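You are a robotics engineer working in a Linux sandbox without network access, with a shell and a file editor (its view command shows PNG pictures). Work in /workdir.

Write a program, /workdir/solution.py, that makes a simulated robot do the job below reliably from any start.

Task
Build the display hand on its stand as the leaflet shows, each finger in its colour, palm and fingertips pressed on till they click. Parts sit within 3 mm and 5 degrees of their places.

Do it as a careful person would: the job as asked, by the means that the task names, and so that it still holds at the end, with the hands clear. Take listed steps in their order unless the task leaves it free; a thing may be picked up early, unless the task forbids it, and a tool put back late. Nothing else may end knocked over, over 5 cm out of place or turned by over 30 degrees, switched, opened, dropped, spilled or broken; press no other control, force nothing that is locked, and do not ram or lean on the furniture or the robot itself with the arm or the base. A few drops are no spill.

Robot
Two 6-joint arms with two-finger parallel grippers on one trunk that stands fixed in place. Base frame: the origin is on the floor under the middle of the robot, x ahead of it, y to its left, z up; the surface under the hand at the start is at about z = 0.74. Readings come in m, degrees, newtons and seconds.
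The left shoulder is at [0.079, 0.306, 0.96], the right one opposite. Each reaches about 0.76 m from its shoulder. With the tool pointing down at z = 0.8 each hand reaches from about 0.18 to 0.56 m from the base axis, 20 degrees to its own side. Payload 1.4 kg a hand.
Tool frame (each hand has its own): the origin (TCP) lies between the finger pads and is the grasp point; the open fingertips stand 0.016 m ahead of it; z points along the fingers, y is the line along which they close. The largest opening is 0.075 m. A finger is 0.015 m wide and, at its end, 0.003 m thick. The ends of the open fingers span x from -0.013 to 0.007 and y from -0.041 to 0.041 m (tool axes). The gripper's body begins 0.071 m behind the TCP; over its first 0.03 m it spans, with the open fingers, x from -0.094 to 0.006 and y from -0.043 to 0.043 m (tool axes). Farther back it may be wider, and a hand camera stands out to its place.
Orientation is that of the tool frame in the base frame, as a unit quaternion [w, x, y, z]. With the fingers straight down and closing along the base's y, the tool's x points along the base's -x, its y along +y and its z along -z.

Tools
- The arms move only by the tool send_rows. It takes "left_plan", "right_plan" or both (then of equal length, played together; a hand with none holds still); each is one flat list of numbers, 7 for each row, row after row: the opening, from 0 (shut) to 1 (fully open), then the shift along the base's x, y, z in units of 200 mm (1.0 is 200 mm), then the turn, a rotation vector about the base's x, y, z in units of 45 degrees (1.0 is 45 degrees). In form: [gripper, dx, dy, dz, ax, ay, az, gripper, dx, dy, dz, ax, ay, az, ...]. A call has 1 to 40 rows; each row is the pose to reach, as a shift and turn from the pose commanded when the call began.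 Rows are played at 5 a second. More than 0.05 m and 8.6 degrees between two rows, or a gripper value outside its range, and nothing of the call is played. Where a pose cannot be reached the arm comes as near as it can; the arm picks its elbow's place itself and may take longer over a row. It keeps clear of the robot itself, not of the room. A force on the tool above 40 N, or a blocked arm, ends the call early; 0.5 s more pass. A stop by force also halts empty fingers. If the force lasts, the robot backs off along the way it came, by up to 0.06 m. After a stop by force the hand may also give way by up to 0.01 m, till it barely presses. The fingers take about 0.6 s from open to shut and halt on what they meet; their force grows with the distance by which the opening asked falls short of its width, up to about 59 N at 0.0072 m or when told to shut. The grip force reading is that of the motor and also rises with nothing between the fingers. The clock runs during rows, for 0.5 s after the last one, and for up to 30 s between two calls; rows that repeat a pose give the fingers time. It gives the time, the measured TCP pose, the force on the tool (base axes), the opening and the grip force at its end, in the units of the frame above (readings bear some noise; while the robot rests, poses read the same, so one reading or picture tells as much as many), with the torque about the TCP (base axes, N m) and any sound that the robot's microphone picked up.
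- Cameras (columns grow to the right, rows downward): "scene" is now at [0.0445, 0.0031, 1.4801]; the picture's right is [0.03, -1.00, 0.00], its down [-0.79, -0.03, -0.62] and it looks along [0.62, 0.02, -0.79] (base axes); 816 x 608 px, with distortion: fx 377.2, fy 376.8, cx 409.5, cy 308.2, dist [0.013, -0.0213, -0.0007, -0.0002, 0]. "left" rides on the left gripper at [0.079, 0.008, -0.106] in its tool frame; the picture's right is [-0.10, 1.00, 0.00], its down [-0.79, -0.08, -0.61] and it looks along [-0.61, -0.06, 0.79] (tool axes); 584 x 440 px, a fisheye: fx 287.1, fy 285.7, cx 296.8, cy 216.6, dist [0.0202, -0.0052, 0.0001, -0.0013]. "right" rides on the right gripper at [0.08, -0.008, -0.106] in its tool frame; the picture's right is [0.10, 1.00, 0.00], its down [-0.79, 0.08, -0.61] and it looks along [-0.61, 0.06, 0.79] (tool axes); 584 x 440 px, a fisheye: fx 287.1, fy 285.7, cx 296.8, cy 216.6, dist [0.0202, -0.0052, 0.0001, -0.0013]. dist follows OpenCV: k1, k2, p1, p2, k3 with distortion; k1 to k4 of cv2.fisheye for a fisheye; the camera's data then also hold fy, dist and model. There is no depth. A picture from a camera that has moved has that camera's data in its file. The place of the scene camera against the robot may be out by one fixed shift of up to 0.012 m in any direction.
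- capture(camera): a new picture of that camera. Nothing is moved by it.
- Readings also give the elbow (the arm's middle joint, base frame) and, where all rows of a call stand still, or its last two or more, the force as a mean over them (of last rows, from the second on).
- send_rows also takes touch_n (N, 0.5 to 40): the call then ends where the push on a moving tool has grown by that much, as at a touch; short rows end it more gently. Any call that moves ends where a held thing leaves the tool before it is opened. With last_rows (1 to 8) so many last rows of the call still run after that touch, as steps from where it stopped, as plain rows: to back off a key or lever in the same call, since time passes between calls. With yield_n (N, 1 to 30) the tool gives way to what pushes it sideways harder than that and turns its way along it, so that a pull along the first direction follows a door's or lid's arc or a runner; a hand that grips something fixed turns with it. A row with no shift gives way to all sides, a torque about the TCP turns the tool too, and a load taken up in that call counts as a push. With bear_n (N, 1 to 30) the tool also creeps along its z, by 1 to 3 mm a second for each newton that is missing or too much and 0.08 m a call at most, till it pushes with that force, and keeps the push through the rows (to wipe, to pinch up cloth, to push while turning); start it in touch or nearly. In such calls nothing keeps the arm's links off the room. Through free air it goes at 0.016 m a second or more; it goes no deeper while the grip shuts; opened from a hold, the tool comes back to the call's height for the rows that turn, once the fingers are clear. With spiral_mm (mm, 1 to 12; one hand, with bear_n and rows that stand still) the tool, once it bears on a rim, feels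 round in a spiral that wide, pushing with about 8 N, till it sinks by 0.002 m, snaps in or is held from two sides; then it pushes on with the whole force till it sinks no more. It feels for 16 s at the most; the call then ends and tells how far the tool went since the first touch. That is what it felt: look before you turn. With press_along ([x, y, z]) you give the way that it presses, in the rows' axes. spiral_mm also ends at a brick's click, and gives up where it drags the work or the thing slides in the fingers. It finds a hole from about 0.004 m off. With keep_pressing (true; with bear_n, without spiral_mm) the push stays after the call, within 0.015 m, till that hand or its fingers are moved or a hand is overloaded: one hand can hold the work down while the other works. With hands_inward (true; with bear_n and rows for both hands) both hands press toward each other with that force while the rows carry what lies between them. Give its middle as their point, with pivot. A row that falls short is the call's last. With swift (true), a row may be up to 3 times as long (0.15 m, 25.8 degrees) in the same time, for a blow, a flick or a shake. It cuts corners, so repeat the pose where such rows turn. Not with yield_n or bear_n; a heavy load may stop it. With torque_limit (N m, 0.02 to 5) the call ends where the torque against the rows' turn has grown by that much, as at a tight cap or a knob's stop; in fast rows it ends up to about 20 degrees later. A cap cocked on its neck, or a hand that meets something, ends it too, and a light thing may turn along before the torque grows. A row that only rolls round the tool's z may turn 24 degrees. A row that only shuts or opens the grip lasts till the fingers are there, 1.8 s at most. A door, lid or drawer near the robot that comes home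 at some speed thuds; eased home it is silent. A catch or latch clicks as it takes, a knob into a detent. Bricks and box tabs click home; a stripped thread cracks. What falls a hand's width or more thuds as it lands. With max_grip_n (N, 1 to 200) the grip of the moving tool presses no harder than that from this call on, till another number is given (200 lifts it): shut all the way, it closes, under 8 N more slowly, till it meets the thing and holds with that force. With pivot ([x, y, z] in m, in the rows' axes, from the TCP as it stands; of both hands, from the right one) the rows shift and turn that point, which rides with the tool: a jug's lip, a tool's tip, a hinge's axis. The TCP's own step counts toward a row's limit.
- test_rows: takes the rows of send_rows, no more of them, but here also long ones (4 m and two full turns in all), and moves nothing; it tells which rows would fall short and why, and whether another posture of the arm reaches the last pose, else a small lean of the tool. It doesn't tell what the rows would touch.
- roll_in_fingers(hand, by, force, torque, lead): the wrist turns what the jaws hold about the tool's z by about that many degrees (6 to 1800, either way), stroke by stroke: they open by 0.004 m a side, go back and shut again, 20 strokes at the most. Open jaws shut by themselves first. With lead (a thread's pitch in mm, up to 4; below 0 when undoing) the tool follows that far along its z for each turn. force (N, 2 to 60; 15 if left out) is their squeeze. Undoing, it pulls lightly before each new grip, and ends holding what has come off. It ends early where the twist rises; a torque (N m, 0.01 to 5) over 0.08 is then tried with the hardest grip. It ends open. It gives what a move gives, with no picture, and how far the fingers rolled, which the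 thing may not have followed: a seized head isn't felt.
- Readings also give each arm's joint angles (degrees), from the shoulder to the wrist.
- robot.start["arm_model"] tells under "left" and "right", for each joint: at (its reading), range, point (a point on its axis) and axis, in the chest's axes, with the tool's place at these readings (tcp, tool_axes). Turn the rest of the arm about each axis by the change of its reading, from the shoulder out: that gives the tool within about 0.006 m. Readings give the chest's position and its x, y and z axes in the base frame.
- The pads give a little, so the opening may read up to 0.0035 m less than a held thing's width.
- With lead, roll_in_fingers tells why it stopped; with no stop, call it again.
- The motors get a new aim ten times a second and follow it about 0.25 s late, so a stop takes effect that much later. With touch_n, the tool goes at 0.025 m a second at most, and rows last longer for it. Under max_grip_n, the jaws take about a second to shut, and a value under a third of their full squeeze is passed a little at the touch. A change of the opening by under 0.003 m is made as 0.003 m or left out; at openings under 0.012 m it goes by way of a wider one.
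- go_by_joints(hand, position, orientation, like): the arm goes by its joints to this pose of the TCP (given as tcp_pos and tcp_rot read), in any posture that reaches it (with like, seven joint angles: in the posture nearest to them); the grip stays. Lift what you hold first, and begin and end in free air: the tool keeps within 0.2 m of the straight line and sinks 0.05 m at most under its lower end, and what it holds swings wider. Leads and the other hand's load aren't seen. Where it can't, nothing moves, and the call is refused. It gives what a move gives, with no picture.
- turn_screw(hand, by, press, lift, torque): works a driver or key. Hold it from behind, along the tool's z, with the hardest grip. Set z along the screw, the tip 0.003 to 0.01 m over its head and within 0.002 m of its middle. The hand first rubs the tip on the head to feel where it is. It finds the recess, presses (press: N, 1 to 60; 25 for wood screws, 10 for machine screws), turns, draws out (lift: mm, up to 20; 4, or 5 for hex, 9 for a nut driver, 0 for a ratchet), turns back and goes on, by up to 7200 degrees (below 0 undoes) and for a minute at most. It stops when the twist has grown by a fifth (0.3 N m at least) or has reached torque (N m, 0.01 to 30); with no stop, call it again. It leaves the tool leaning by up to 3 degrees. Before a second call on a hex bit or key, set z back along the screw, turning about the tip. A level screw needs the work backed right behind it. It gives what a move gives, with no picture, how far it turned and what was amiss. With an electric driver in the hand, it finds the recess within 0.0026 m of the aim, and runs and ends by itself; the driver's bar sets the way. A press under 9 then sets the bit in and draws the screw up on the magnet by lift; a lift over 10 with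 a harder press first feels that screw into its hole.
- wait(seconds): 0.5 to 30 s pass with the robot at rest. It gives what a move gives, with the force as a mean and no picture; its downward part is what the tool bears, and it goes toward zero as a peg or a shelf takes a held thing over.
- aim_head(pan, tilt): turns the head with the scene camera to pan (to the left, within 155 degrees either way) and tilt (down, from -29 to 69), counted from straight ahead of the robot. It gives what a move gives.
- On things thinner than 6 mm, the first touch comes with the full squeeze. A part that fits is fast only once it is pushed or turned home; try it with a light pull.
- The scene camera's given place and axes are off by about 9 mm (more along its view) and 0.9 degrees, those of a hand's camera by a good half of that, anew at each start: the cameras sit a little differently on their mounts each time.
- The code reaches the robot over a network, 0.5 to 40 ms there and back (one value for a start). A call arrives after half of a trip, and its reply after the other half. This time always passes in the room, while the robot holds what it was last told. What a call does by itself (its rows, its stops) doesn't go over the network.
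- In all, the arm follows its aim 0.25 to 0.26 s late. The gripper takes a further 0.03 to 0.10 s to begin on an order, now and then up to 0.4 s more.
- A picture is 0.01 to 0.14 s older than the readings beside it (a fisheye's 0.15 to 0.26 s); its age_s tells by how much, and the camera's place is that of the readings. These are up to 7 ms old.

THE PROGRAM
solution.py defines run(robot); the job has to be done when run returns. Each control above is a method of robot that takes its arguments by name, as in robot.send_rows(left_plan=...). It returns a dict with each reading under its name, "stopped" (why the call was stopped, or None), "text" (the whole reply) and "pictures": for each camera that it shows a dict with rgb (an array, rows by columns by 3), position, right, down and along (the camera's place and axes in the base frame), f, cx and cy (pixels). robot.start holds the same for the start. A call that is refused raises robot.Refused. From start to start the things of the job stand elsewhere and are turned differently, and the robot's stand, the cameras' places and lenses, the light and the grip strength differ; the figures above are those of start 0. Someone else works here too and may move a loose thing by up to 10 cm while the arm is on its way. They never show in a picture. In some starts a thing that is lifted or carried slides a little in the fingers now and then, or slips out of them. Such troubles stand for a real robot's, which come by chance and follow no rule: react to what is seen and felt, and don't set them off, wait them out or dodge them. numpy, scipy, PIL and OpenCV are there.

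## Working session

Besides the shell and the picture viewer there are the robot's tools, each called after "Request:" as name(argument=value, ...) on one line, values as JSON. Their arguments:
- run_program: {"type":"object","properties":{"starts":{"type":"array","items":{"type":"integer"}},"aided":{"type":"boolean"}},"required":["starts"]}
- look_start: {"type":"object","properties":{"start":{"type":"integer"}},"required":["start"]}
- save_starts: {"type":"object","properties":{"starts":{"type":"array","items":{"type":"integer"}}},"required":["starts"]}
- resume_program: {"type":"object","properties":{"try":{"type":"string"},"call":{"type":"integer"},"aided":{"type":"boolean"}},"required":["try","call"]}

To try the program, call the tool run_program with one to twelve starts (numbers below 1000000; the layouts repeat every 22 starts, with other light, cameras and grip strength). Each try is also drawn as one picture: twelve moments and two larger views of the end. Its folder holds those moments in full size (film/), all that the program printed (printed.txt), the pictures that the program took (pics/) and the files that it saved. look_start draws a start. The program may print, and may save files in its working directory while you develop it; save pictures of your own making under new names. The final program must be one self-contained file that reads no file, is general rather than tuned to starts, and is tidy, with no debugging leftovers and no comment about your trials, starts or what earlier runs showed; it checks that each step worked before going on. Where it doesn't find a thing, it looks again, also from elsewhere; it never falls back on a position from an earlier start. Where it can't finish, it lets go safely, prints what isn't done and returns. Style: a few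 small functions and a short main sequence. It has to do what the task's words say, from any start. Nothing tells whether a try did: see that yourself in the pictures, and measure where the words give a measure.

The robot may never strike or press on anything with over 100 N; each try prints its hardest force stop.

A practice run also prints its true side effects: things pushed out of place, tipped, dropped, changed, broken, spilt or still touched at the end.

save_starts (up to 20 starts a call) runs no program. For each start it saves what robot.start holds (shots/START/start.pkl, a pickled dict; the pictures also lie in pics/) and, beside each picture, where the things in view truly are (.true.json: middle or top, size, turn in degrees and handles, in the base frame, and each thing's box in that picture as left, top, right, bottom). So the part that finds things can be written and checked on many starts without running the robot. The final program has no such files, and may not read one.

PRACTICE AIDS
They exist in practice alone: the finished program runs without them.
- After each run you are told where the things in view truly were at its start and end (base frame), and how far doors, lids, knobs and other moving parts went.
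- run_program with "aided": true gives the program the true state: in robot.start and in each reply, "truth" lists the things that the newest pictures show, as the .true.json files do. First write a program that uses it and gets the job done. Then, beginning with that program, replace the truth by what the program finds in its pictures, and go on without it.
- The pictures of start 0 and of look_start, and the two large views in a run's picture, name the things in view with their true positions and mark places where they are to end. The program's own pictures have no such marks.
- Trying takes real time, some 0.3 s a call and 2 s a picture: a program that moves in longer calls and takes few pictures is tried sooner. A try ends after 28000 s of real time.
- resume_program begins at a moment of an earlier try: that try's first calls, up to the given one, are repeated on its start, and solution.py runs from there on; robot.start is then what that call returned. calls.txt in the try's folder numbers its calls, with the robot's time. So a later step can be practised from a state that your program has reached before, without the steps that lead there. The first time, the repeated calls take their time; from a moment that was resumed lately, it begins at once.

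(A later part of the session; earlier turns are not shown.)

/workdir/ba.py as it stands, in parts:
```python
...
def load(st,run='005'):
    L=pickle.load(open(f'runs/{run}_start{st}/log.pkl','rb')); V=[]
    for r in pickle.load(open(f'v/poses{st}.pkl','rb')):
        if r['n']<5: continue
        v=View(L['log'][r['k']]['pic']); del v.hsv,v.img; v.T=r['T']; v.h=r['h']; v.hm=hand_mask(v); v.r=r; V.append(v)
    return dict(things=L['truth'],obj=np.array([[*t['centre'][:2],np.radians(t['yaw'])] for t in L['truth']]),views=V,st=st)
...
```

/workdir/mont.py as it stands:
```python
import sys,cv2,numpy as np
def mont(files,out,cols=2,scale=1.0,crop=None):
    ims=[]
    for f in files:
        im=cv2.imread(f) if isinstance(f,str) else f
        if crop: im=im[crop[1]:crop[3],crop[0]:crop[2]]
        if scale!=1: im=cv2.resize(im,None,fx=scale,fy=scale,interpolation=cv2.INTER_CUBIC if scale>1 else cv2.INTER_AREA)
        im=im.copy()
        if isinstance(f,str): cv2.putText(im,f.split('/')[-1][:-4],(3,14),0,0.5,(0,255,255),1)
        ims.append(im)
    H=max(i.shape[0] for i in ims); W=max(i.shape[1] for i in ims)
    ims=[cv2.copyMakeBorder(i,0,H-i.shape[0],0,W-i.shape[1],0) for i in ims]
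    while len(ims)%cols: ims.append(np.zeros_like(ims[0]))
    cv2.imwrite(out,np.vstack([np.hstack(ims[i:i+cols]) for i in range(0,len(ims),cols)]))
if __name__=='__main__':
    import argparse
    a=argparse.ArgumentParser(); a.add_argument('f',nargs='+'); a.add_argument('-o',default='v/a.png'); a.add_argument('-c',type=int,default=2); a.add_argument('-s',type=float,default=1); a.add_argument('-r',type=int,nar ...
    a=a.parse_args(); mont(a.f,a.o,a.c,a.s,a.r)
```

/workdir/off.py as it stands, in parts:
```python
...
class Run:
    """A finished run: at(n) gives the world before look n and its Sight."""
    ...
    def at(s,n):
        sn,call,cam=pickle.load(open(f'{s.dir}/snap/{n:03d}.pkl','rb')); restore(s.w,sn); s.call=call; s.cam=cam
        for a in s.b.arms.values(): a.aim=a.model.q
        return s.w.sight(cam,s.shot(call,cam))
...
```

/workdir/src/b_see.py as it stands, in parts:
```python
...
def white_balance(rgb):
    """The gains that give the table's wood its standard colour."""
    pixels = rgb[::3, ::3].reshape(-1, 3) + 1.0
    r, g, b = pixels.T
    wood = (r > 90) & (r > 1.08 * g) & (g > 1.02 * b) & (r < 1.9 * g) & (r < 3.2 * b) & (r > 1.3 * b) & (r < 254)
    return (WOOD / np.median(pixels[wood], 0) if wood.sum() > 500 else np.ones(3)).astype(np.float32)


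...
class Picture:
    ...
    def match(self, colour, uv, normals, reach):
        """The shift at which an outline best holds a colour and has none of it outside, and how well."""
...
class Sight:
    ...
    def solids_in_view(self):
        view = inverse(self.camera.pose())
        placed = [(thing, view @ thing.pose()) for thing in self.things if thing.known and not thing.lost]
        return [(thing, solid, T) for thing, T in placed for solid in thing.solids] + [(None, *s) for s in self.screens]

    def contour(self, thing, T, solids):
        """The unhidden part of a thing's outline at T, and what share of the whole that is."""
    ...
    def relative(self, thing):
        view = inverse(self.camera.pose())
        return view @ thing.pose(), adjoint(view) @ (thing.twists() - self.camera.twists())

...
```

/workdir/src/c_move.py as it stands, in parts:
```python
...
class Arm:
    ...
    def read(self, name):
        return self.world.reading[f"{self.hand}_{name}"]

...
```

```bash
cd /workdir && cat dev.py off.py dbg.py; ls runs/016*/ runs/016*/film
```

```text
# ---- development harness
import pickle,time,sys,traceback,os
def P(*a):
    with open('out.txt','a') as f: print(*a,file=f)
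class Tap:
    def __init__(s,robot): s.r=robot; s.start=robot.start; s.Refused=robot.Refused; s.log=[('start',None,robot.start)]; s.n=0; s.truth=robot.start.get('truth'); s.real=0
    def __getattr__(s,name):
        def f(**kw):
            t=time.time(); r=getattr(s.r,name)(**kw); s.real+=time.time()-t; s.n+=1
            if 'truth' in r and r['truth']: s.truth=r['truth']
            s.log.append((name,kw,{k:({c:{a:b for a,b in p.items() if a!='rgb'} for c,p in v.items()} if k=='pictures' else v) for k,v in r.items()}))
            extra=[l for l in r['text'].split('\n') if l and not l.startswith(('t:','left_','right_','chest','head')) and 'joints allow' not in l]
            if name!='capture' and (extra or r['stopped']): P('  !',s.n,r['stopped'],extra)
            return r
        return f
LOOKS=[0]; VERB=[1]; TAP=[None]; SAVE=[True]
W=[None]; _sight=World.sight
def sight(s,*a,**k): W[0]=s; return _sight(s,*a,**k)
World.sight=sight
_study=Sight.study
def study(s,*a,**k):
    arm=s.camera.parent; pre=arm.pose() if arm else None; held=[t for t in s.things if arm and t.parent is arm]; h0=[t.local() for t in held]
    os.makedirs('snap',exist_ok=True); pickle.dump((snap(W[0]),TAP[0].n,arm.hand if arm else 'scene'),open(f'snap/{LOOKS[0]+1:03d}.pkl','wb'))
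    f=_study(s,*a,**k); LOOKS[0]+=1; s.LAST=f; globals()['LAST']=s
    if SAVE[0]: os.makedirs('see',exist_ok=True); cv2.imwrite(f'see/{LOOKS[0]:03d}.jpg',draw(s),[1,85])
    if OBSERVE: collect(s,.3)
    if VERB[0]:
        d=inverse(pre)@arm.pose() if arm else np.eye(4); lost=[t.name for t in s.things if t.lost or not t.known]
        P(f'  look {LOOKS[0]} call {TAP[0].n}',arm.hand[0] if arm else 's',len(f),'min %.2f'%min(f.values(),default=0),'d %.1f %.2f'%(np.linalg.norm(d[:3,3])/MM,np.linalg.norm(rotvec(d))/DEG),
          *[f"held {f.get(t,0):.2f} d{(t.local()-T)[:3,3]/MM} {rotvec(t.local()@inverse(T))/DEG}" for t,T in zip(held,h0)],*(['lost',lost] if lost else []))
    return f
Sight.study=study; OBSERVE=False
_shift=Arm.shift
def shift(s,c):
    q=s.model.q; r=_shift(s,c)
    if VERB[0]: P('    shift',c/DEG,'got',(s.model.q-q)/DEG)
    return r
Arm.shift=shift
def true_of(w,t):
    tr=TAP[0].truth
    if not tr: return None
    c=centre(t); kind={'stand':'hand stand'}.get(t.name,t.name.split()[-1] if 'tip' not in t.name else 'fingertip')
    o=[x for x in tr if kind in x['name']]
    if not o: return None
    return min(o,key=lambda x:np.linalg.norm(np.array(x['centre'])-c))
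def tell(w,*ts):
    for t in ts:
        x=true_of(w,t)
        if x: P('   true',t.name,np.array(x['centre'])*1000,'yaw',x['yaw'],'tilt',x['tilt'],'z',np.array(x['foot_top_z'])*1000,'| est-true',(centre(t)-x['centre'])*1000,'tilt %.1f'%(np.arccos(np.clip(t.pose()[2,2],-1,1))/DEG))
_run=globals().get('EXPERIMENT') or run
def run(robot):
    tap=TAP[0]=Tap(robot); t0=time.time()
    try: _run(tap)
    except Exception: P(traceback.format_exc()); print(traceback.format_exc()[-600:])
    P('real %.0f in calls %.0f calls %d looks %d'%(time.time()-t0,tap.real,tap.n,LOOKS[0])); pickle.dump(tap.log,open('log.pkl','wb'))
    if OBSERVE: pickle.dump({k:[(vars(o[0]),o[1].name,*o[2:]) for o in v] for k,v in OBS.items()},open('obs.pkl','wb'))
import glob
for f in sorted(glob.glob('/workdir/src/*.py')): exec(compile(open(f).read(),f,'exec'))
exec(open('/workdir/dbg.py').read())
from mont import mont
class Fake:
    Refused=Exception
    def __init__(s,st): s.start=pickle.load(open(f'/workdir/shots/{st}/start.pkl','rb'))
import json,os
class Run:
    """A finished run: at(n) gives the world before look n and its Sight."""
    def __init__(s,name):
        s.dir=glob.glob(f'/workdir/runs/{name}*')[0]; s.log=pickle.load(open(s.dir+'/log.pkl','rb')); s.start=s.log[0][2]; s.b=Builder(s); s.w=s.b.world
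    def shot(s,call,cam):
        if not call: return s.start['pictures'][cam]
        d=dict(s.log[call][2]['pictures'][cam]); k=sum(e[0]=='capture' for e in s.log[:call]); d['rgb']=cv2.imread(sorted(glob.glob(f'{s.dir}/pics/*.png'),key=lambda f:int(os.path.basename(f).split('_')[0]))[3+k])[...,::-1]; return d
    def at(s,n):
        sn,call,cam=pickle.load(open(f'{s.dir}/snap/{n:03d}.pkl','rb')); restore(s.w,sn); s.call=call; s.cam=cam
        for a in s.b.arms.values(): a.aim=a.model.q
        return s.w.sight(cam,s.shot(call,cam))
    def looks(s): return range(1,len(os.listdir(s.dir+'/snap'))+1)
def P(*a): print(*a)
import pickle,time,sys
np.set_printoptions(precision=2,suppress=True,linewidth=200)
def draw(s,scale=1.5):
    im=cv2.resize(np.clip(s.picture.rgb[...,::-1]*255,0,255).astype(np.uint8),None,fx=scale,fy=scale,interpolation=cv2.INTER_CUBIC)
    so=s.solids_in_view()
    for t in s.things:
        if not t.known: continue
        X,uv,n,sh=s.contour(t,s.relative(t)[0],so)
        c=(0,0,255) if t.lost else (0,255,255) if t in s.fits else (255,0,255)
        for u in uv: cv2.circle(im,tuple(map(int,np.round((u+.5)*scale-.5))),0,c,-1)
        if len(uv): cv2.putText(im,'%.2f'%s.fits.get(t,0),(int(uv[:,0].max()*scale)+2,int(uv[:,1].mean()*scale)),0,.35,c,1)
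    return im
HCOL={.034:'long orange segment',.031:'long red segment',.018:'short red segment',.036:'long yellow segment',.022:'short yellow segment',.032:'long green segment',.019:'short green segment',.025:'long purple segment',.015:'short purple segment'}
def true_map(truth,w):
    out={}
    for t in truth:
        n=t['name']; c=np.array(t['centre'])
        if 'segment' in n: n=HCOL.get(t['size'][2])
        if n=='hand stand': n='stand'
        if n=='fingertip':
            c2=[x for x in w.things.values() if x.colour=='blue' and x.known]
            n=min(c2,key=lambda x:np.linalg.norm(x.middle()-c)).name if c2 else None
        if n in w.things: out[n]=t
    return out
def centre(t):
    P=np.vstack([s.corners for s in t.solids]); return apply(t.pose(),(P.min(0)+P.max(0))/2)
def compare(truth,w):
    m={n:t for n,t in true_map(truth,w).items() if w.things[n].known}
    A=np.array([centre(w.things[n]) for n in m]); B=np.array([t['centre'] for t in m.values()])
    ok=np.linalg.norm(A-B-np.median(A-B,0),axis=1)<.025
    a,b=A[ok,:2]-A[ok,:2].mean(0),B[ok,:2]-B[ok,:2].mean(0); th=np.arctan2((a[:,0]*b[:,1]-a[:,1]*b[:,0]).sum(),(a*b).sum())
    G=frame(np.r_[B[ok,:2].mean(0),0],turn(z=th))@frame(np.r_[-A[ok,:2].mean(0),0]); e=(apply(G,A)-B)/MM; out={}
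    for (n,t),x in zip(m.items(),e):
        T=G@w.things[n].pose(); y=None
        if n in('stand','palm'): y=wrap(heading(T[:3,0])-t['yaw']*DEG,np.pi if n=='stand' else 2*np.pi)/DEG
        if 'tip' in n: y=wrap(heading(T[:3,2])-t['yaw']*DEG)/DEG if abs(T[2,2])<.5 else 999
        out[n]=(x,y)
    return out,G
def zoom(s,t,scale=4,T=None,pad=14):
    X,uv,n,sh=s.contour(t,s.relative(t)[0] if T is None else T,s.solids_in_view()); o=s.picture.edges(t.colour,uv,n,2)
    a=np.maximum(uv.min(0)-pad,0).astype(int); b=(uv.max(0)+pad).astype(int)
    im=cv2.resize(np.clip(s.picture.rgb[a[1]:b[1],a[0]:b[0],::-1]**.7*255,0,255).astype(np.uint8),None,fx=scale,fy=scale,interpolation=cv2.INTER_CUBIC)
    P=lambda u:tuple(map(int,np.round((u-a+.5)*scale-.5)))
    for u,m,e in zip(uv,n,o):
        if np.isnan(e): cv2.circle(im,P(u),1,(0,0,255),-1)
        else: cv2.line(im,P(u),P(u+m*e*5),(0,255,0)); cv2.circle(im,P(u),0,(255,255,255),-1)
    return im
def snap(w):
    pn=lambda p:None if p is None else p.name if isinstance(p,Thing) else p.hand
    node=lambda n:{k:(pn(v) if k=='parent' else v) for k,v in vars(n).items() if k not in('belief','solids','skin')}
    return dict(x=w.belief.x.copy(),P=w.belief.P.copy(),things={k:node(t) for k,t in w.things.items()},cams={k:node(t) for k,t in w.cameras.items()},arms={h:{k:v for k,v in vars(a).items() if k!='belief'} for h,a in w.arms.items()},
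        rest={k:(v if k!='reading' else {a:b for a,b in v.items() if a!='pictures'}) for k,v in vars(w).items() if k not in('robot','belief','things','cameras','arms')})
def restore(w,s):
    w.belief.x,w.belief.P=s['x'].copy(),s['P'].copy(); vars(w).update(s['rest'])
    for h in w.arms: vars(w.arms[h]).update(s['arms'][h])
    for D,S in((w.things,s['things']),(w.cameras,s['cams'])):
        for k,n in D.items(): vars(n).update(S[k]); n.parent=w.things.get(n.parent) or w.arms.get(n.parent)
runs/016_start0/:
calls.txt
film
film.png
log.pkl
out.txt
pics
printed.txt
see
snap
solution.py

runs/016_start0/film:
00_0s.png
01_22s.png
02_52s.png
03_83s.png
04_105s.png
05_127s.png
06_162s.png
07_202s.png
08_250s.png
09_330s.png
10_412s.png
11_487s.png
```

View /workdir/runs/016_start0/film.png

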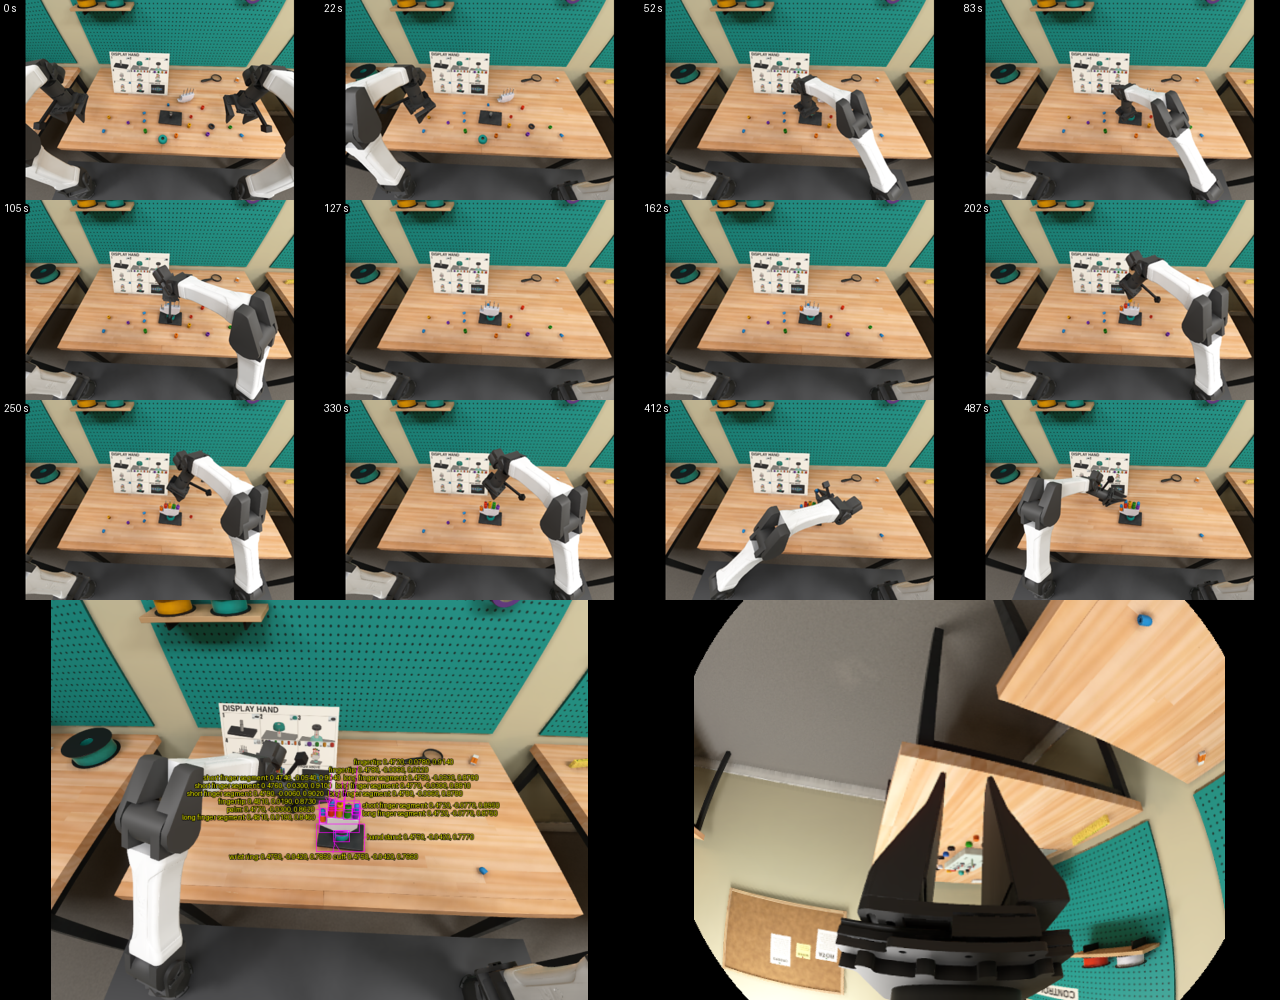

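```bash
cd /workdir && python3 mont.py runs/016_start0/see/{088,092,095,106,107,108,109,114,115}.jpg -c 3 -s 0.75 -o v/a.png
```

```text
(no output)
```

View /workdir/v/a.png

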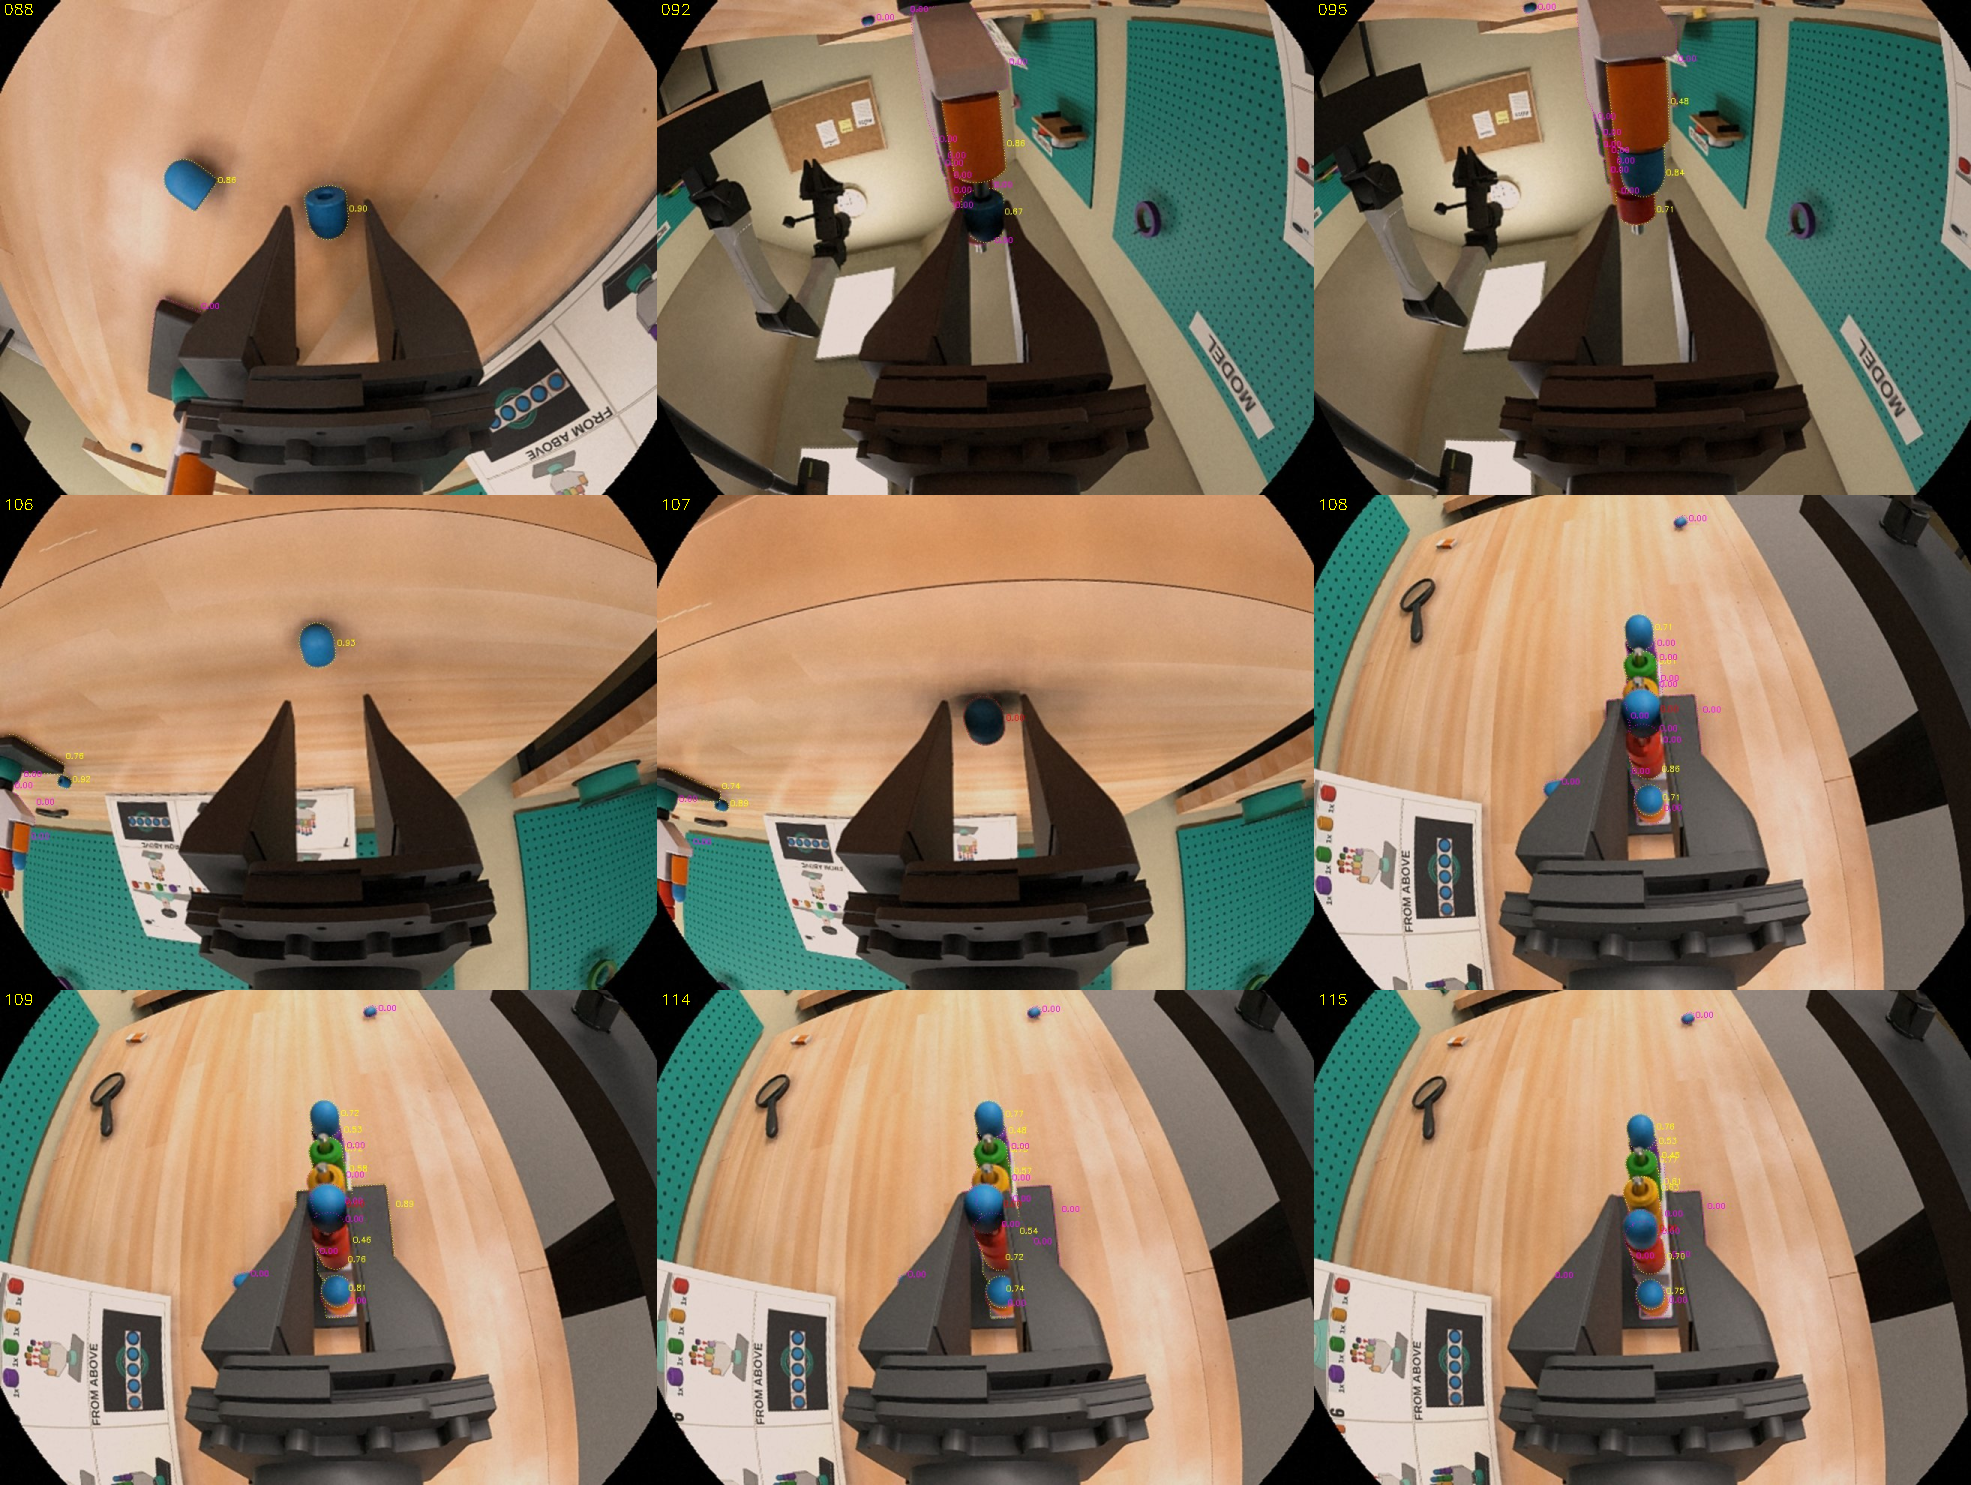

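```bash
cd /workdir && cat t19.py; OMP_NUM_THREADS=1 python3 t19.py 016 left 305 316;  OMP_NUM_THREADS=1 python3 t19.py 016 left 345 356; OMP_NUM_THREADS=1 python3 t19.py 016 left 385 396
```

```text
exec(open('off.py').read())
log=pickle.load(open(glob.glob(f'runs/{sys.argv[1]}*')[0]+'/log.pkl','rb')); h=sys.argv[2]; cmd=forward(h,joint_reading(log[0][2],h))[0]; a,b=map(int,sys.argv[3:5]); q0=None
for k,(n,kw,r) in enumerate(log):
    if n!='send_rows' or h+'_plan' not in kw: continue
    row=np.array(kw[h+'_plan'][-6:]); cmd=frame(cmd[:3,3]+row[:3]*.2,turn(*row[3:]*45*DEG)@cmd[:3,:3]); q=joint_reading(r,h); T,Pn,A=forward(h,q); qc=joints_for(h,cmd)
    if a<=k<=b:
        if q0 is None: q0=q; p0=T[:3,3]; print(q/DEG,'levers z',np.cross(A,T[:3,3]-Pn)[:,2])
        print(k,'dq',(q-q0)/DEG,'gap',(qc-q)/DEG,'dp',(T[:3,3]-p0)/MM,r[h+'_wrist_force'],r[h+'_ft_torque'],r[h+'_width'],[l for l in r['text'].split('\n') if 'heard' in l])
[-15.73  45.58 118.19 -73.98  63.58   0.01] levers z [-0.   -0.46 -0.27 -0.15 -0.    0.  ]
306 dq [0. 0. 0. 0. 0. 0.] gap [ 0.01  0.78  0.2   0.26 -0.26 -0.24] dp [0. 0. 0.] [-1.7, 0.1, 1.9] [0.04, -0.01, 0.02] 0.0164 []
307 dq [-0.27  1.8   0.57 -6.43  0.11  0.6 ] gap [-0.06  0.9   0.46  1.74 -0.88  0.98] dp [-1.87 -1.75 -0.48] [-2.6, 1.1, 4.7] [0.02, 0.08, 0.04] 0.0164 []
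308 dq [-0.27  1.77  0.6  -6.11  0.11  1.1 ] gap [-0.1   0.94  0.41  2.5  -0.9   0.58] dp [-1.77 -1.64 -1.13] [-0.7, 1.5, 2.5] [-0.02, 0.04, -0.01] 0.0164 []
309 dq [-0.21  1.86  0.63 -5.51  0.23  1.09] gap [-0.05  2.17  0.94  4.88  0.22 -0.04] dp [-2.42 -1.05 -3.64] [-0.2, 0.2, 5.6] [-0.05, 0.0, -0.06] 0.0164 []
310 dq [-0.18  2.18  0.6  -5.63  0.44  1.39] gap [-0.09  3.31  1.67  7.66  0.21 -0.34] dp [-2.89 -0.88 -5.71] [-0.8, 0.0, 8.8] [-0.07, -0.01, 0.04] 0.0164 []
311 dq [-0.24  2.44  0.57 -5.62  0.49  1.3 ] gap [-0.05  4.5   2.4  10.3   0.35 -0.25] dp [-3.61 -1.25 -7.74] [0.7, -0.5, 12.6] [-0.16, 0.05, 0.03] 0.0164 []
312 dq [-0.25  3.07  0.64 -5.71  0.23  1.09] gap [-0.05  5.32  3.04 13.03  0.82 -0.04] dp [ -4.23  -0.89 -12.84] [0.6, -0.4, 16.7] [-0.12, 0.04, 0.02] 0.0164 ['heard: snap']
313 dq [-0.23  2.5   0.51 -5.43 -0.07  1.49] gap [ 0.01  0.02  0.01  1.03  0.28 -0.44] dp [-1.81 -0.91 -8.39] [0.7, -0.1, -1.1] [-0.02, -0.04, 0.0] 0.0164 []
314 dq [-0.29  2.45  0.56 -4.51 -0.15  1.49] gap [ 0.06  0.07 -0.03  0.12  0.36 -0.43] dp [ -2.57  -1.09 -10.57] [0.1, 0.1, -0.3] [-0.04, -0.07, 0.03] 0.0214 []
315 dq [-0.26 -3.17  1.54  1.88  0.04  1.19] gap [ 0.06 -0.64  0.08  0.56  0.2  -0.13] dp [-4.79 -0.51 13.22] [2.8, -0.5, -1.8] [0.05, 0.02, -0.04] 0.0214 []
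[-61.87  67.08  47.79  55.8  -72.51 101.9 ] levers z [-0.   -0.51 -0.27 -0.02 -0.17 -0.  ]
346 dq [0. 0. 0. 0. 0. 0.] gap [ 0.12  0.63  0.29  0.94  1.04 -0.09] dp [0. 0. 0.] [2.6, -9.2, 0.8] [-0.06, 0.02, -0.03] 0.0164 []
347 dq [-0.09 -0.05  1.73 -2.79 -1.58  0.3 ] gap [ 0.18  1.53 -0.37  2.16  1.71 -0.64] dp [-0.79  0.08 -1.96] [-0.8, 1.3, 2.8] [-0.07, -0.03, 0.0] 0.0164 []
348 dq [-0.3   0.03  1.51 -2.6  -1.59  0.3 ] gap [-0.06  1.4  -0.75  2.37  2.26 -1.08] dp [-2.11 -1.59 -1.68] [0.9, 0.8, 1.2] [0.0, -0.07, -0.03] 0.0164 []
349 dq [-0.34  0.36  1.36 -2.44 -0.96  0.23] gap [ 0.01  2.23  1.6   1.34  5.42 -0.21] dp [-2.34 -2.13 -5.84] [1.9, -2.8, 6.0] [0.04, -0.03, -0.03] 0.0164 []
350 dq [-0.35  0.16  2.51 -3.91 -1.07  0.81] gap [ 0.02  4.    1.23  2.94  8.78 -0.55] dp [-2.51 -1.95 -8.55] [1.4, -0.6, 9.2] [-0.02, -0.01, -0.03] 0.0164 []
351 dq [-0.31  0.49  2.19 -3.41 -1.    0.8 ] gap [-0.01  5.26  2.29  2.65 11.95 -0.37] dp [ -2.32  -1.67 -10.4 ] [0.2, 1.0, 13.3] [-0.01, -0.02, 0.0] 0.0164 []
352 dq [-0.38  1.16  1.77 -2.94 -0.66  0.82] gap [ 0.06  6.2   3.41  2.44 14.85 -0.25] dp [ -2.78  -2.24 -15.64] [1.1, 0.7, 16.6] [-0.02, -0.01, -0.04] 0.0164 ['heard: snap']
353 dq [-0.25  1.03  1.02 -2.3  -1.29  0.3 ] gap [-0.12 -0.14  0.71  1.04  1.34 -0.48] dp [-1.67 -1.58 -9.28] [2.4, -0.4, 0.4] [0.03, -0.09, -0.02] 0.0164 []
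354 dq [-0.3   1.07  1.04 -1.4  -1.28  0.  ] gap [-0.07 -0.18  0.69  0.14  1.32 -0.18] dp [ -2.7   -0.6  -10.15] [0.5, -0.1, -0.3] [0.05, -0.09, 0.01] 0.0214 []
355 dq [-0.19  0.2  -1.22  3.59  1.1   0.31] gap [-0.09 -1.67 -0.3   1.37 -1.04 -0.56] dp [-2.35  0.14 -0.6 ] [1.5, -0.8, -2.6] [-0.07, 0.01, -0.01] 0.0215 []
[ -17.74   41.01   87.57   29.08   55.29 -111.51] levers z [-0.   -0.47 -0.3  -0.07  0.15 -0.  ]
386 dq [0. 0. 0. 0. 0. 0.] gap [-0.12  0.2   0.27 -0.05 -0.6  -0.33] dp [0. 0. 0.] [-0.9, 0.1, 0.3] [-0.02, 0.02, -0.03] 0.0164 []
387 dq [-0.04  0.1   0.75 -1.47  0.3   0.31] gap [-0.06  0.82  0.74 -0.07 -0.86  0.07] dp [-0.84 -0.49 -2.2 ] [0.0, 0.6, 1.4] [0.0, 0.02, 0.02] 0.0164 []
388 dq [ 0.1   0.41  0.24 -0.88  0.49  0.61] gap [-0.16  0.51  0.56 -0.14 -1.06 -0.23] dp [ 0.03  0.2  -2.3 ] [-6.4, 1.5, 1.7] [0.08, -0.04, 0.01] 0.0164 []
389 dq [ 0.07  0.43  0.71 -1.4   0.18  0.4 ] gap [-0.03  1.42  1.85  1.8  -4.31 -0.23] dp [-0.32  0.46 -5.08] [1.7, -0.8, 5.6] [-0.02, -0.02, 0.03] 0.0164 []
390 dq [ 0.11  0.49  1.09 -1.8   0.    0.2 ] gap [-0.09  2.8   2.33  3.41 -6.98 -0.  ] dp [-0.4   1.09 -7.51] [3.7, -1.5, 7.1] [-0.06, -0.02, 0.03] 0.0164 []
391 dq [ 0.12  0.64  1.44 -2.06 -0.06  0.11] gap [-0.12  4.09  2.85  4.88 -9.77  0.11] dp [ -1.09   1.5  -10.36] [-2.2, -0.4, 12.9] [-0.03, 0.04, 0.03] 0.0164 []
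392 dq [-0.03  1.07  1.56 -2.26 -0.48 -0.09] gap [  0.01   5.1    3.6    6.28 -12.21   0.34] dp [ -1.51   0.78 -15.33] [2.1, -1.0, 15.0] [-0.04, -0.01, 0.04] 0.0164 ['heard: snap']
393 dq [-0.    0.69  1.64 -3.08  0.22 -0.39] gap [ 0.02 -0.67  0.28  0.98 -0.54  0.18] dp [-0.54 -0.04 -9.81] [0.9, -2.0, -0.2] [-0.09, 0.02, 0.02] 0.0164 []
394 dq [ 0.11  0.76  1.64 -2.37  0.23 -0.19] gap [-0.09 -0.74  0.27  0.27 -0.56 -0.03] dp [ -1.6    1.22 -11.24] [-3.8, -0.7, -1.1] [-0.09, -0.01, 0.0] 0.0215 []
395 dq [ 0.06 -2.79  0.12  2.51 -0.21 -0.6 ] gap [-0.02 -0.41 -0.63  0.54 -0.11  0.42] dp [-3.6   2.04 18.61] [0.4, 0.4, -1.3] [-0.02, -0.01, 0.0] 0.0214 []
```

```bash
cd /workdir && cat > t20.py <<'E'
exec(open('off.py').read())
R=Run('016')
s=R.at(107); t=R.w.things['fingertip 3']
T,J=s.relative(t); X,uv,n,sh=s.contour(t,T,s.solids_in_view())
c=uv.mean(0).astype(int)
for dy in range(-24,28,4):
    print(dy,[tuple(np.round([s.picture.hsv[k][c[1]+dy,c[0]+dx] for k in range(3)],2)) for dx in (-12,0,12)], s.picture.rgb[c[1]+dy,c[0]]*255)
print(s.picture.match('blue',uv,n,3))
E
OMP_NUM_THREADS=1 python3 t20.py | sed 's/np.float32//g'
```

```text
-24 [((22.73), (0.43), (0.41)), ((21.8), (0.43), (0.36)), ((24.09), (0.45), (0.29))] [94.96 69.89 56.28]
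-20 [((22.78), (0.41), (0.19)), ((22.3), (0.32), (0.2)), ((26.52), (0.4), (0.14))] [50.17 40.42 34.26]
-16 [((32.17), (0.2), (0.18)), ((195.4), (0.38), (0.12)), ((29.32), (0.35), (0.13))] [17.92 26.95 30.18]
-12 [((199.49), (0.37), (0.15)), ((199.5), (0.49), (0.17)), ((30.8), (0.13), (0.17))] [22.4  37.05 44.04]
-8 [((198.25), (0.48), (0.16)), ((196.92), (0.55), (0.2)), ((199.26), (0.33), (0.12))] [22.4  42.95 49.75]
-4 [((196.81), (0.5), (0.13)), ((195.83), (0.58), (0.17)), ((194.67), (0.52), (0.12))] [18.81 37.89 44.04]
0 [((196.45), (0.53), (0.1)), ((194.4), (0.62), (0.16)), ((199.52), (0.57), (0.11))] [14.33 32.84 39.15]
4 [((195.62), (0.52), (0.1)), ((198.85), (0.66), (0.13)), ((200.93), (0.53), (0.12))] [10.75 24.42 30.99]
8 [((200.83), (0.36), (0.1)), ((199.22), (0.73), (0.12)), ((203.42), (0.45), (0.11))] [ 6.27 21.05 28.55]
12 [((1.71), (0.01), (0.16)), ((198.99), (0.62), (0.14)), ((189.83), (0.24), (0.15))] [13.44 29.47 36.7 ]
16 [((26.29), (0.31), (0.38)), ((201.63), (0.41), (0.18)), ((176.67), (0.05), (0.16))] [27.77 40.42 46.49]
20 [((24.4), (0.38), (0.81)), ((200.05), (0.3), (0.2)), ((25.82), (0.33), (0.75))] [34.04 45.47 50.57]
24 [((25.19), (0.4), (0.82)), ((25.6), (0.35), (0.79)), ((26.67), (0.4), (0.83))] [221.27 176.84 144.36]
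((0.31110218), array([ 3. , -2.5]))
```

```bash
cd /workdir && cat t17.py; python3 mont.py shots/4/pics/*scene.png -c 1 -s 1.6 -o v/a.png; ls shots/4/pics
```

```text
exec(open('off.py').read())
import json
def world(st):
    R=Fake(st); w=World(R); w.belief.x[:]=0; seen={}
    for c in('scene','left','right'):
        d=json.load(open(f'shots/{st}/pics/000_{c}.true.json'))
        for t in (d if isinstance(d,list) else d.get('things',d)): seen[tuple(t['centre'])]=t
    tips=iter([t for t in w.things.values() if t.colour=='blue'])
    for t in seen.values():
        n=t['name']; n=HCOL.get(t['size'][2]) if 'segment' in n else 'stand' if n=='hand stand' else n
        th=next(tips) if n=='fingertip' else w.things.get(n)
        if not th: continue
        Rm=turn(z=t['yaw']*DEG) if not th.round else turn(z=t['yaw']*DEG)@turn(y=np.pi/2) if t['tilt']>45 else np.eye(3)
        Pn=np.vstack([s.corners for s in th.solids]); th.lay(frame(np.array(t['centre'])-Rm@((Pn.min(0)+Pn.max(0))/2),Rm))
        T=th.pose(); T[2,3]=TABLE-(th.solids[0].corners@Rm[2]).min(); th.lay(T)
    return R,w
def spots_for(w,thing,hull,ghost):
    grid=np.mgrid[0.2:0.7:0.015,-0.6:0.6:0.015].reshape(2,-1).T
    grid=grid[(grid@hull[:,:2].T+hull[:,2]).max(1)<0]
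    from scipy.spatial import cKDTree
    room=cKDTree(np.vstack([w.cloud(thing),ghost])[:,:2]).query(grid)[0]-(thing.radius if thing.round else .075)
    far=np.array([np.linalg.norm(grid-shoulder(h)[:2],axis=1) for h in SIDE])
    out=[]
    for k,pref in enumerate([abs(far-.38).max(0),abs(far[0]-.38),abs(far[1]-.38),abs(far-.38).max(0),abs(far[0]-.3),abs(far[1]-.3)]):
        score=np.minimum(room,.08)-.5*pref-(room<.025)
        for o in out: score-=np.linalg.norm(grid-o,axis=1)<.06
        if score.max()>-.5: out.append(grid[score.argmax()])
    return out
if __name__=='__main__':
  for st in map(int,sys.argv[1:]):
    t0=time.time(); R,w=world(st); arms=[Arm(R,w,h) for h in SIDE]; S=w.things['stand']; palm=w.things['palm']
    if not S.known or not palm.known: print(st,'no stand/palm'); continue
    hull=ConvexHull([t.middle()[:2] for t in w.things.values() if t.known]).equations
    ghost=np.vstack([apply(S.pose()@frame((0,0,.05),turn(z=a)),palm.skin) for a in(0,np.pi)])
    jobs=[(w.things['cuff'],S,0,12,62,30),(w.things['wrist ring'],S,0,36,38,15),(palm,S,0,50,24,0)]
    for k,kind in enumerate(('long','short')):
        for c,(x,foot,L) in DIGITS.items():
            if k<len(L): e=sum(L[k:])+PIN_STUB; jobs.append((w.things[f'{kind} {c} segment'],palm,x,foot+sum(L[:k]),e,e-12))
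    tips=[t for t in w.things.values() if t.colour=='blue']
    for t,(x,foot,L) in zip(tips,sorted(DIGITS.values(),key=lambda d:d[1]+sum(d[2]))): jobs.append((t,palm,x,foot+sum(L),PIN_STUB,0))
    out=[]
    for th,sup,x,z,entry,spare in jobs:
        s=th.name.split(); s=s[0][0]+s[1][0] if len(s)==3 else s[-1][0]; s+=':'
        goals=[Place(sup.pose()@frame((x*MM,0,z*MM),turn(z=a)),(entry+20)*MM,spare*MM,5*MM) for a in ((0,np.pi) if th is palm else (0,))]
        way=None
        for n in range(4 if th.known else 0):
            p=plan(arms,th,goals,spots_for(w,th,hull,ghost),w.cloud(th))
            if not p: s+='FAIL(%d,%d)'%(len(ways(arms,th,Place(th.pose()),w.cloud(th))),len(ways(arms,th,goals[0],w.cloud(th)))); break
            g,a,way=p; s+=f"{g.hand[0]}{g.lean}"
            if any(way.place is x for x in goals): s+='(%.1f%s)'%(a.cost+way.cost,' h%d'%(way.height/MM) if way.height else ''); break
            s+='>' if way.place.T[2,2]>.5 else '~'; th.lay(way.place.T)
        T=way.place.T if way and any(way.place is x for x in goals) else goals[0].T
        k=th.known; th.put(sup,inverse(sup.pose())@T,[0]*6); th.known=True
        if k: out.append(s)
    print(st,'%.0fs'%(time.time()-t0),' '.join(out),flush=True)
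000_left.json
000_left.png
000_left.true.json
000_right.json
000_right.png
000_right.true.json
000_scene.json
000_scene.png
000_scene.true.json
```

View /workdir/v/a.png

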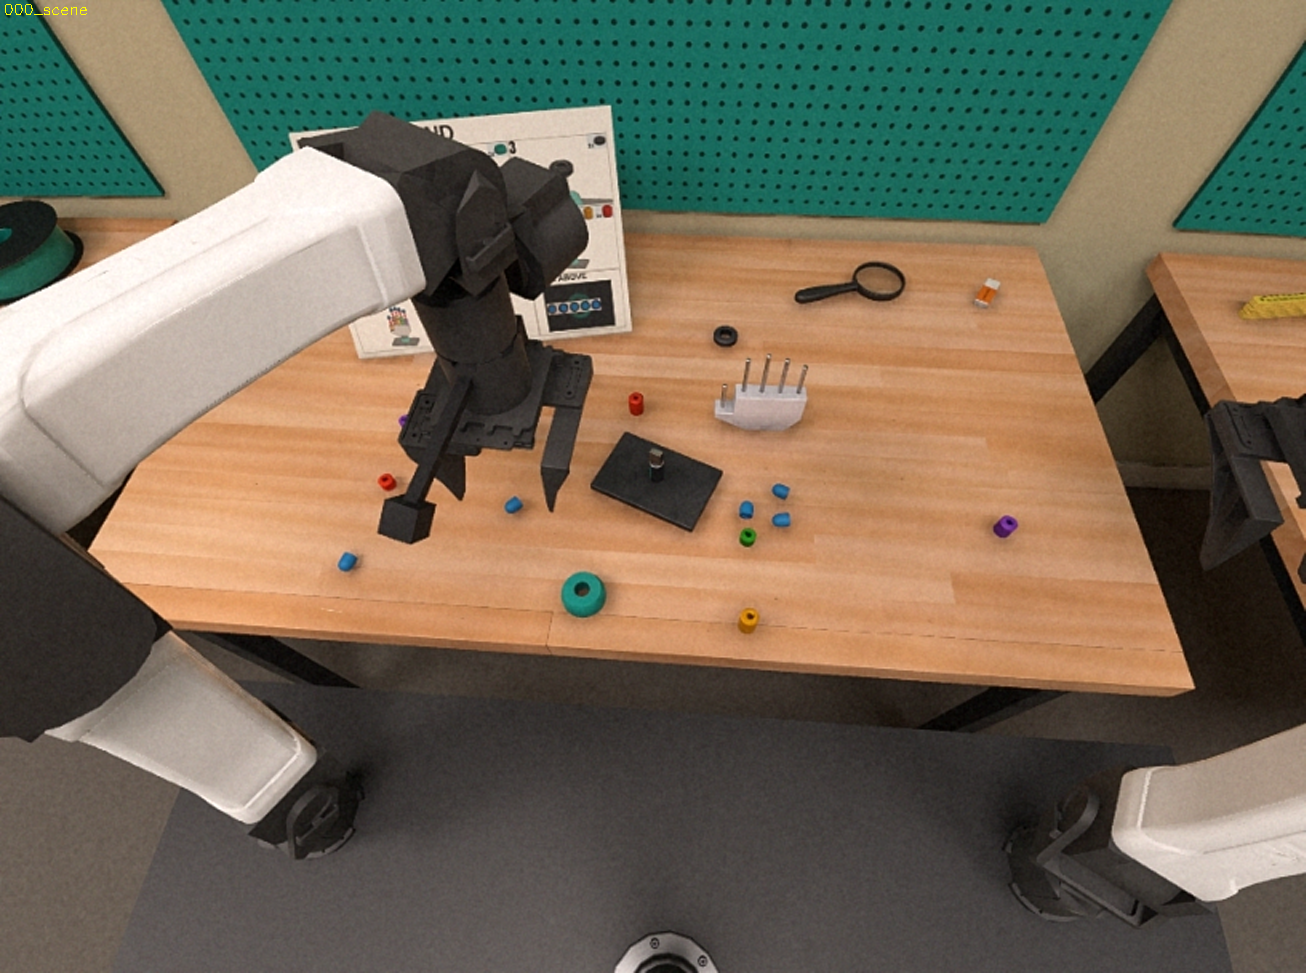

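```bash
cd /workdir && export OMP_NUM_THREADS=1; (python3 t17.py 12 13 14 15 16 > /tmp/a.txt 2>&1 & python3 t17.py 17 18 19 20 21 4 > /tmp/b.txt 2>&1; wait); cat /tmp/a.txt /tmp/b.txt | cut -c1-330; python3 - <<'E'
import json
d=json.load(open('/workdir/shots/4/pics/000_scene.true.json'))
for t in (d if isinstance(d,list) else d.get('things',d)):
    if t['name'] in('wrist ring','palm'): print(t)
E
```

```text
12 8s c:l20(0.6 h7) r:l20(0.6) p:l30(0.3) lo:l20(0.2) lr:l40(0.3) ly:l50(0.6) lg:l30(0.5) lp:l40(0.4 h15) sr:l20(0.8) sy:l30(0.3) sg:l50(0.9) sp:l30(0.8) 1:l-60(1.6) 2:r70(1.2) 3:r90(1.1)
13 10s c:l20(0.6 h7) r:r20(0.5) p:r40(0.6) lo:l30(0.3 h14) lr:r10(0.2) ly:r20(0.2 h14) lg:l40(0.5 h7) lp:r30(0.4 h7) sr:l30(0.8) sy:l30(0.3 h15) sg:r10(0.3) sp:l40(1.1) 1:l-50(1.5) 2:r-70(1.4) 3:l80(1.4)
14 8s c:l20(0.6 h7) r:FAIL(0,21) p:r40(0.5) lo:l30(0.3 h14) lr:l30(0.3) ly:l30(0.3) lg:l40(0.5) lp:r50(0.7 h15) sr:l20(0.7) sy:l30(0.3) sg:r40(1.1 h14) sp:l40(0.9) 1:l-60(1.5) 2:r90(1.3) 3:l-60(1.6)
15 10s c:l20(0.6 h7) r:r0(0.2) p:r60(0.9) lo:l20(0.3) lr:r20(0.2) ly:r10(0.2) lg:l30(0.3) lp:r30(0.4 h7) sr:l30(0.7) sy:l20(0.3) sg:r10(0.3) sp:r0(0.3) 1:FAIL(0,34) 2:r-70(1.3) 3:l80(1.1)
16 14s c:l0(0.4) r:r40(1.0) p:r60(0.7) lo:l10(0.3 h7) lr:l30(0.2) ly:l20(0.3 h29) lg:l30(0.4) lp:l30(0.4 h7) sr:l20(0.6) sy:l20(0.2) sg:r50(1.1 h14) sp:l30(0.8) 1:l90(2.1) 2:r-90~l70(1.3) 3:l70(1.2)
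17 11s c:l20(0.6 h7) r:r10(0.4) p:r30(0.4) lo:l40(0.4 h14) lr:r30(0.3) ly:r50(0.6) lg:l50(0.8 h14) lp:r20(0.3) sr:r30(0.8) sy:r50(0.5 h15) sg:r40(0.8) sp:r20(0.6) 1:l80(1.2) 2:l70(1.4) 3:l90(1.1)
18 10s c:r30(0.8 h7) r:r0(0.2) p:r20(0.3) lo:l30(0.3 h14) lr:r20(0.2) ly:r20(0.2 h14) lg:l40(0.7 h7) lp:r30(0.3 h7) sr:l30(0.8) sy:l40(0.4 h15) sg:r40(0.9) sp:r50(1.2) 1:l-60(1.5) 2:FAIL(0,22) 3:l-60(1.5)
19 22s c:l0(0.5) r:r20(0.7) p:r50(0.7) lo:l40(0.9 h14) lr:l30(0.3) ly:r40(0.7 h29) lg:l30(0.5 h37) lp:r30(0.3 h7) sr:l30(0.8) sy:l30(0.3 h15) sg:r30(0.8 h7) sp:l30(1.0 h7) 1:l-60(1.5) 2:lNone~r80(1.1) 3:lNone~l80(1.1)
20 9s c:l30(0.9 h7) r:r0(0.2) p:r20(0.3) lo:r50(1.0 h28) lr:r20(0.3) ly:r20(0.2 h14) lg:l40(0.4 h22) lp:r10(0.2) sr:l50(1.1) sy:r20(0.2) sg:r10(0.4) sp:r40(0.9) 1:FAIL(0,1) 2:r-50(1.5) 3:l70(1.3)
21 8s c:l20(0.6 h7) r:r30(0.7) p:r50(0.8) lo:l20(0.5 h7) lr:l30(0.2) ly:r40(0.4) lg:l40(0.5 h7) lp:l40(0.5 h15) sr:l30(0.8) sy:l30(0.4) sg:r40(0.9) sp:r50(1.1) 1:l90(1.6) 2:FAIL(0,8) 3:l80(1.1)
4 9s c:l0(0.4) r:FAIL(0,26) p:r40(0.5) lo:l30(0.4 h14) lr:l30(0.5) ly:l30(0.4 h22) lg:l30(0.5 h44) lp:r30(0.3) sr:l20(0.6 h13) sy:l20(0.3 h7) sg:r30(0.6) sp:l20(1.0 h7) 1:l-60(1.4) 2:r90(1.1) 3:l-70(1.5)
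{'name': 'wrist ring', 'centre': [0.75, -0.041, 0.747], 'size': [0.038, 0.038, 0.014], 'yaw': -101.0, 'tilt': 0, 'foot_top_z': [0.74, 0.754], 'box': [446, 204, 461, 217]}
{'name': 'palm', 'centre': [0.589, -0.086, 0.809], 'size': [0.119, 0.025, 0.138], 'yaw': -89.0, 'tilt': 0, 'foot_top_z': [0.74, 0.879], 'box': [447, 221, 505, 269]}
```

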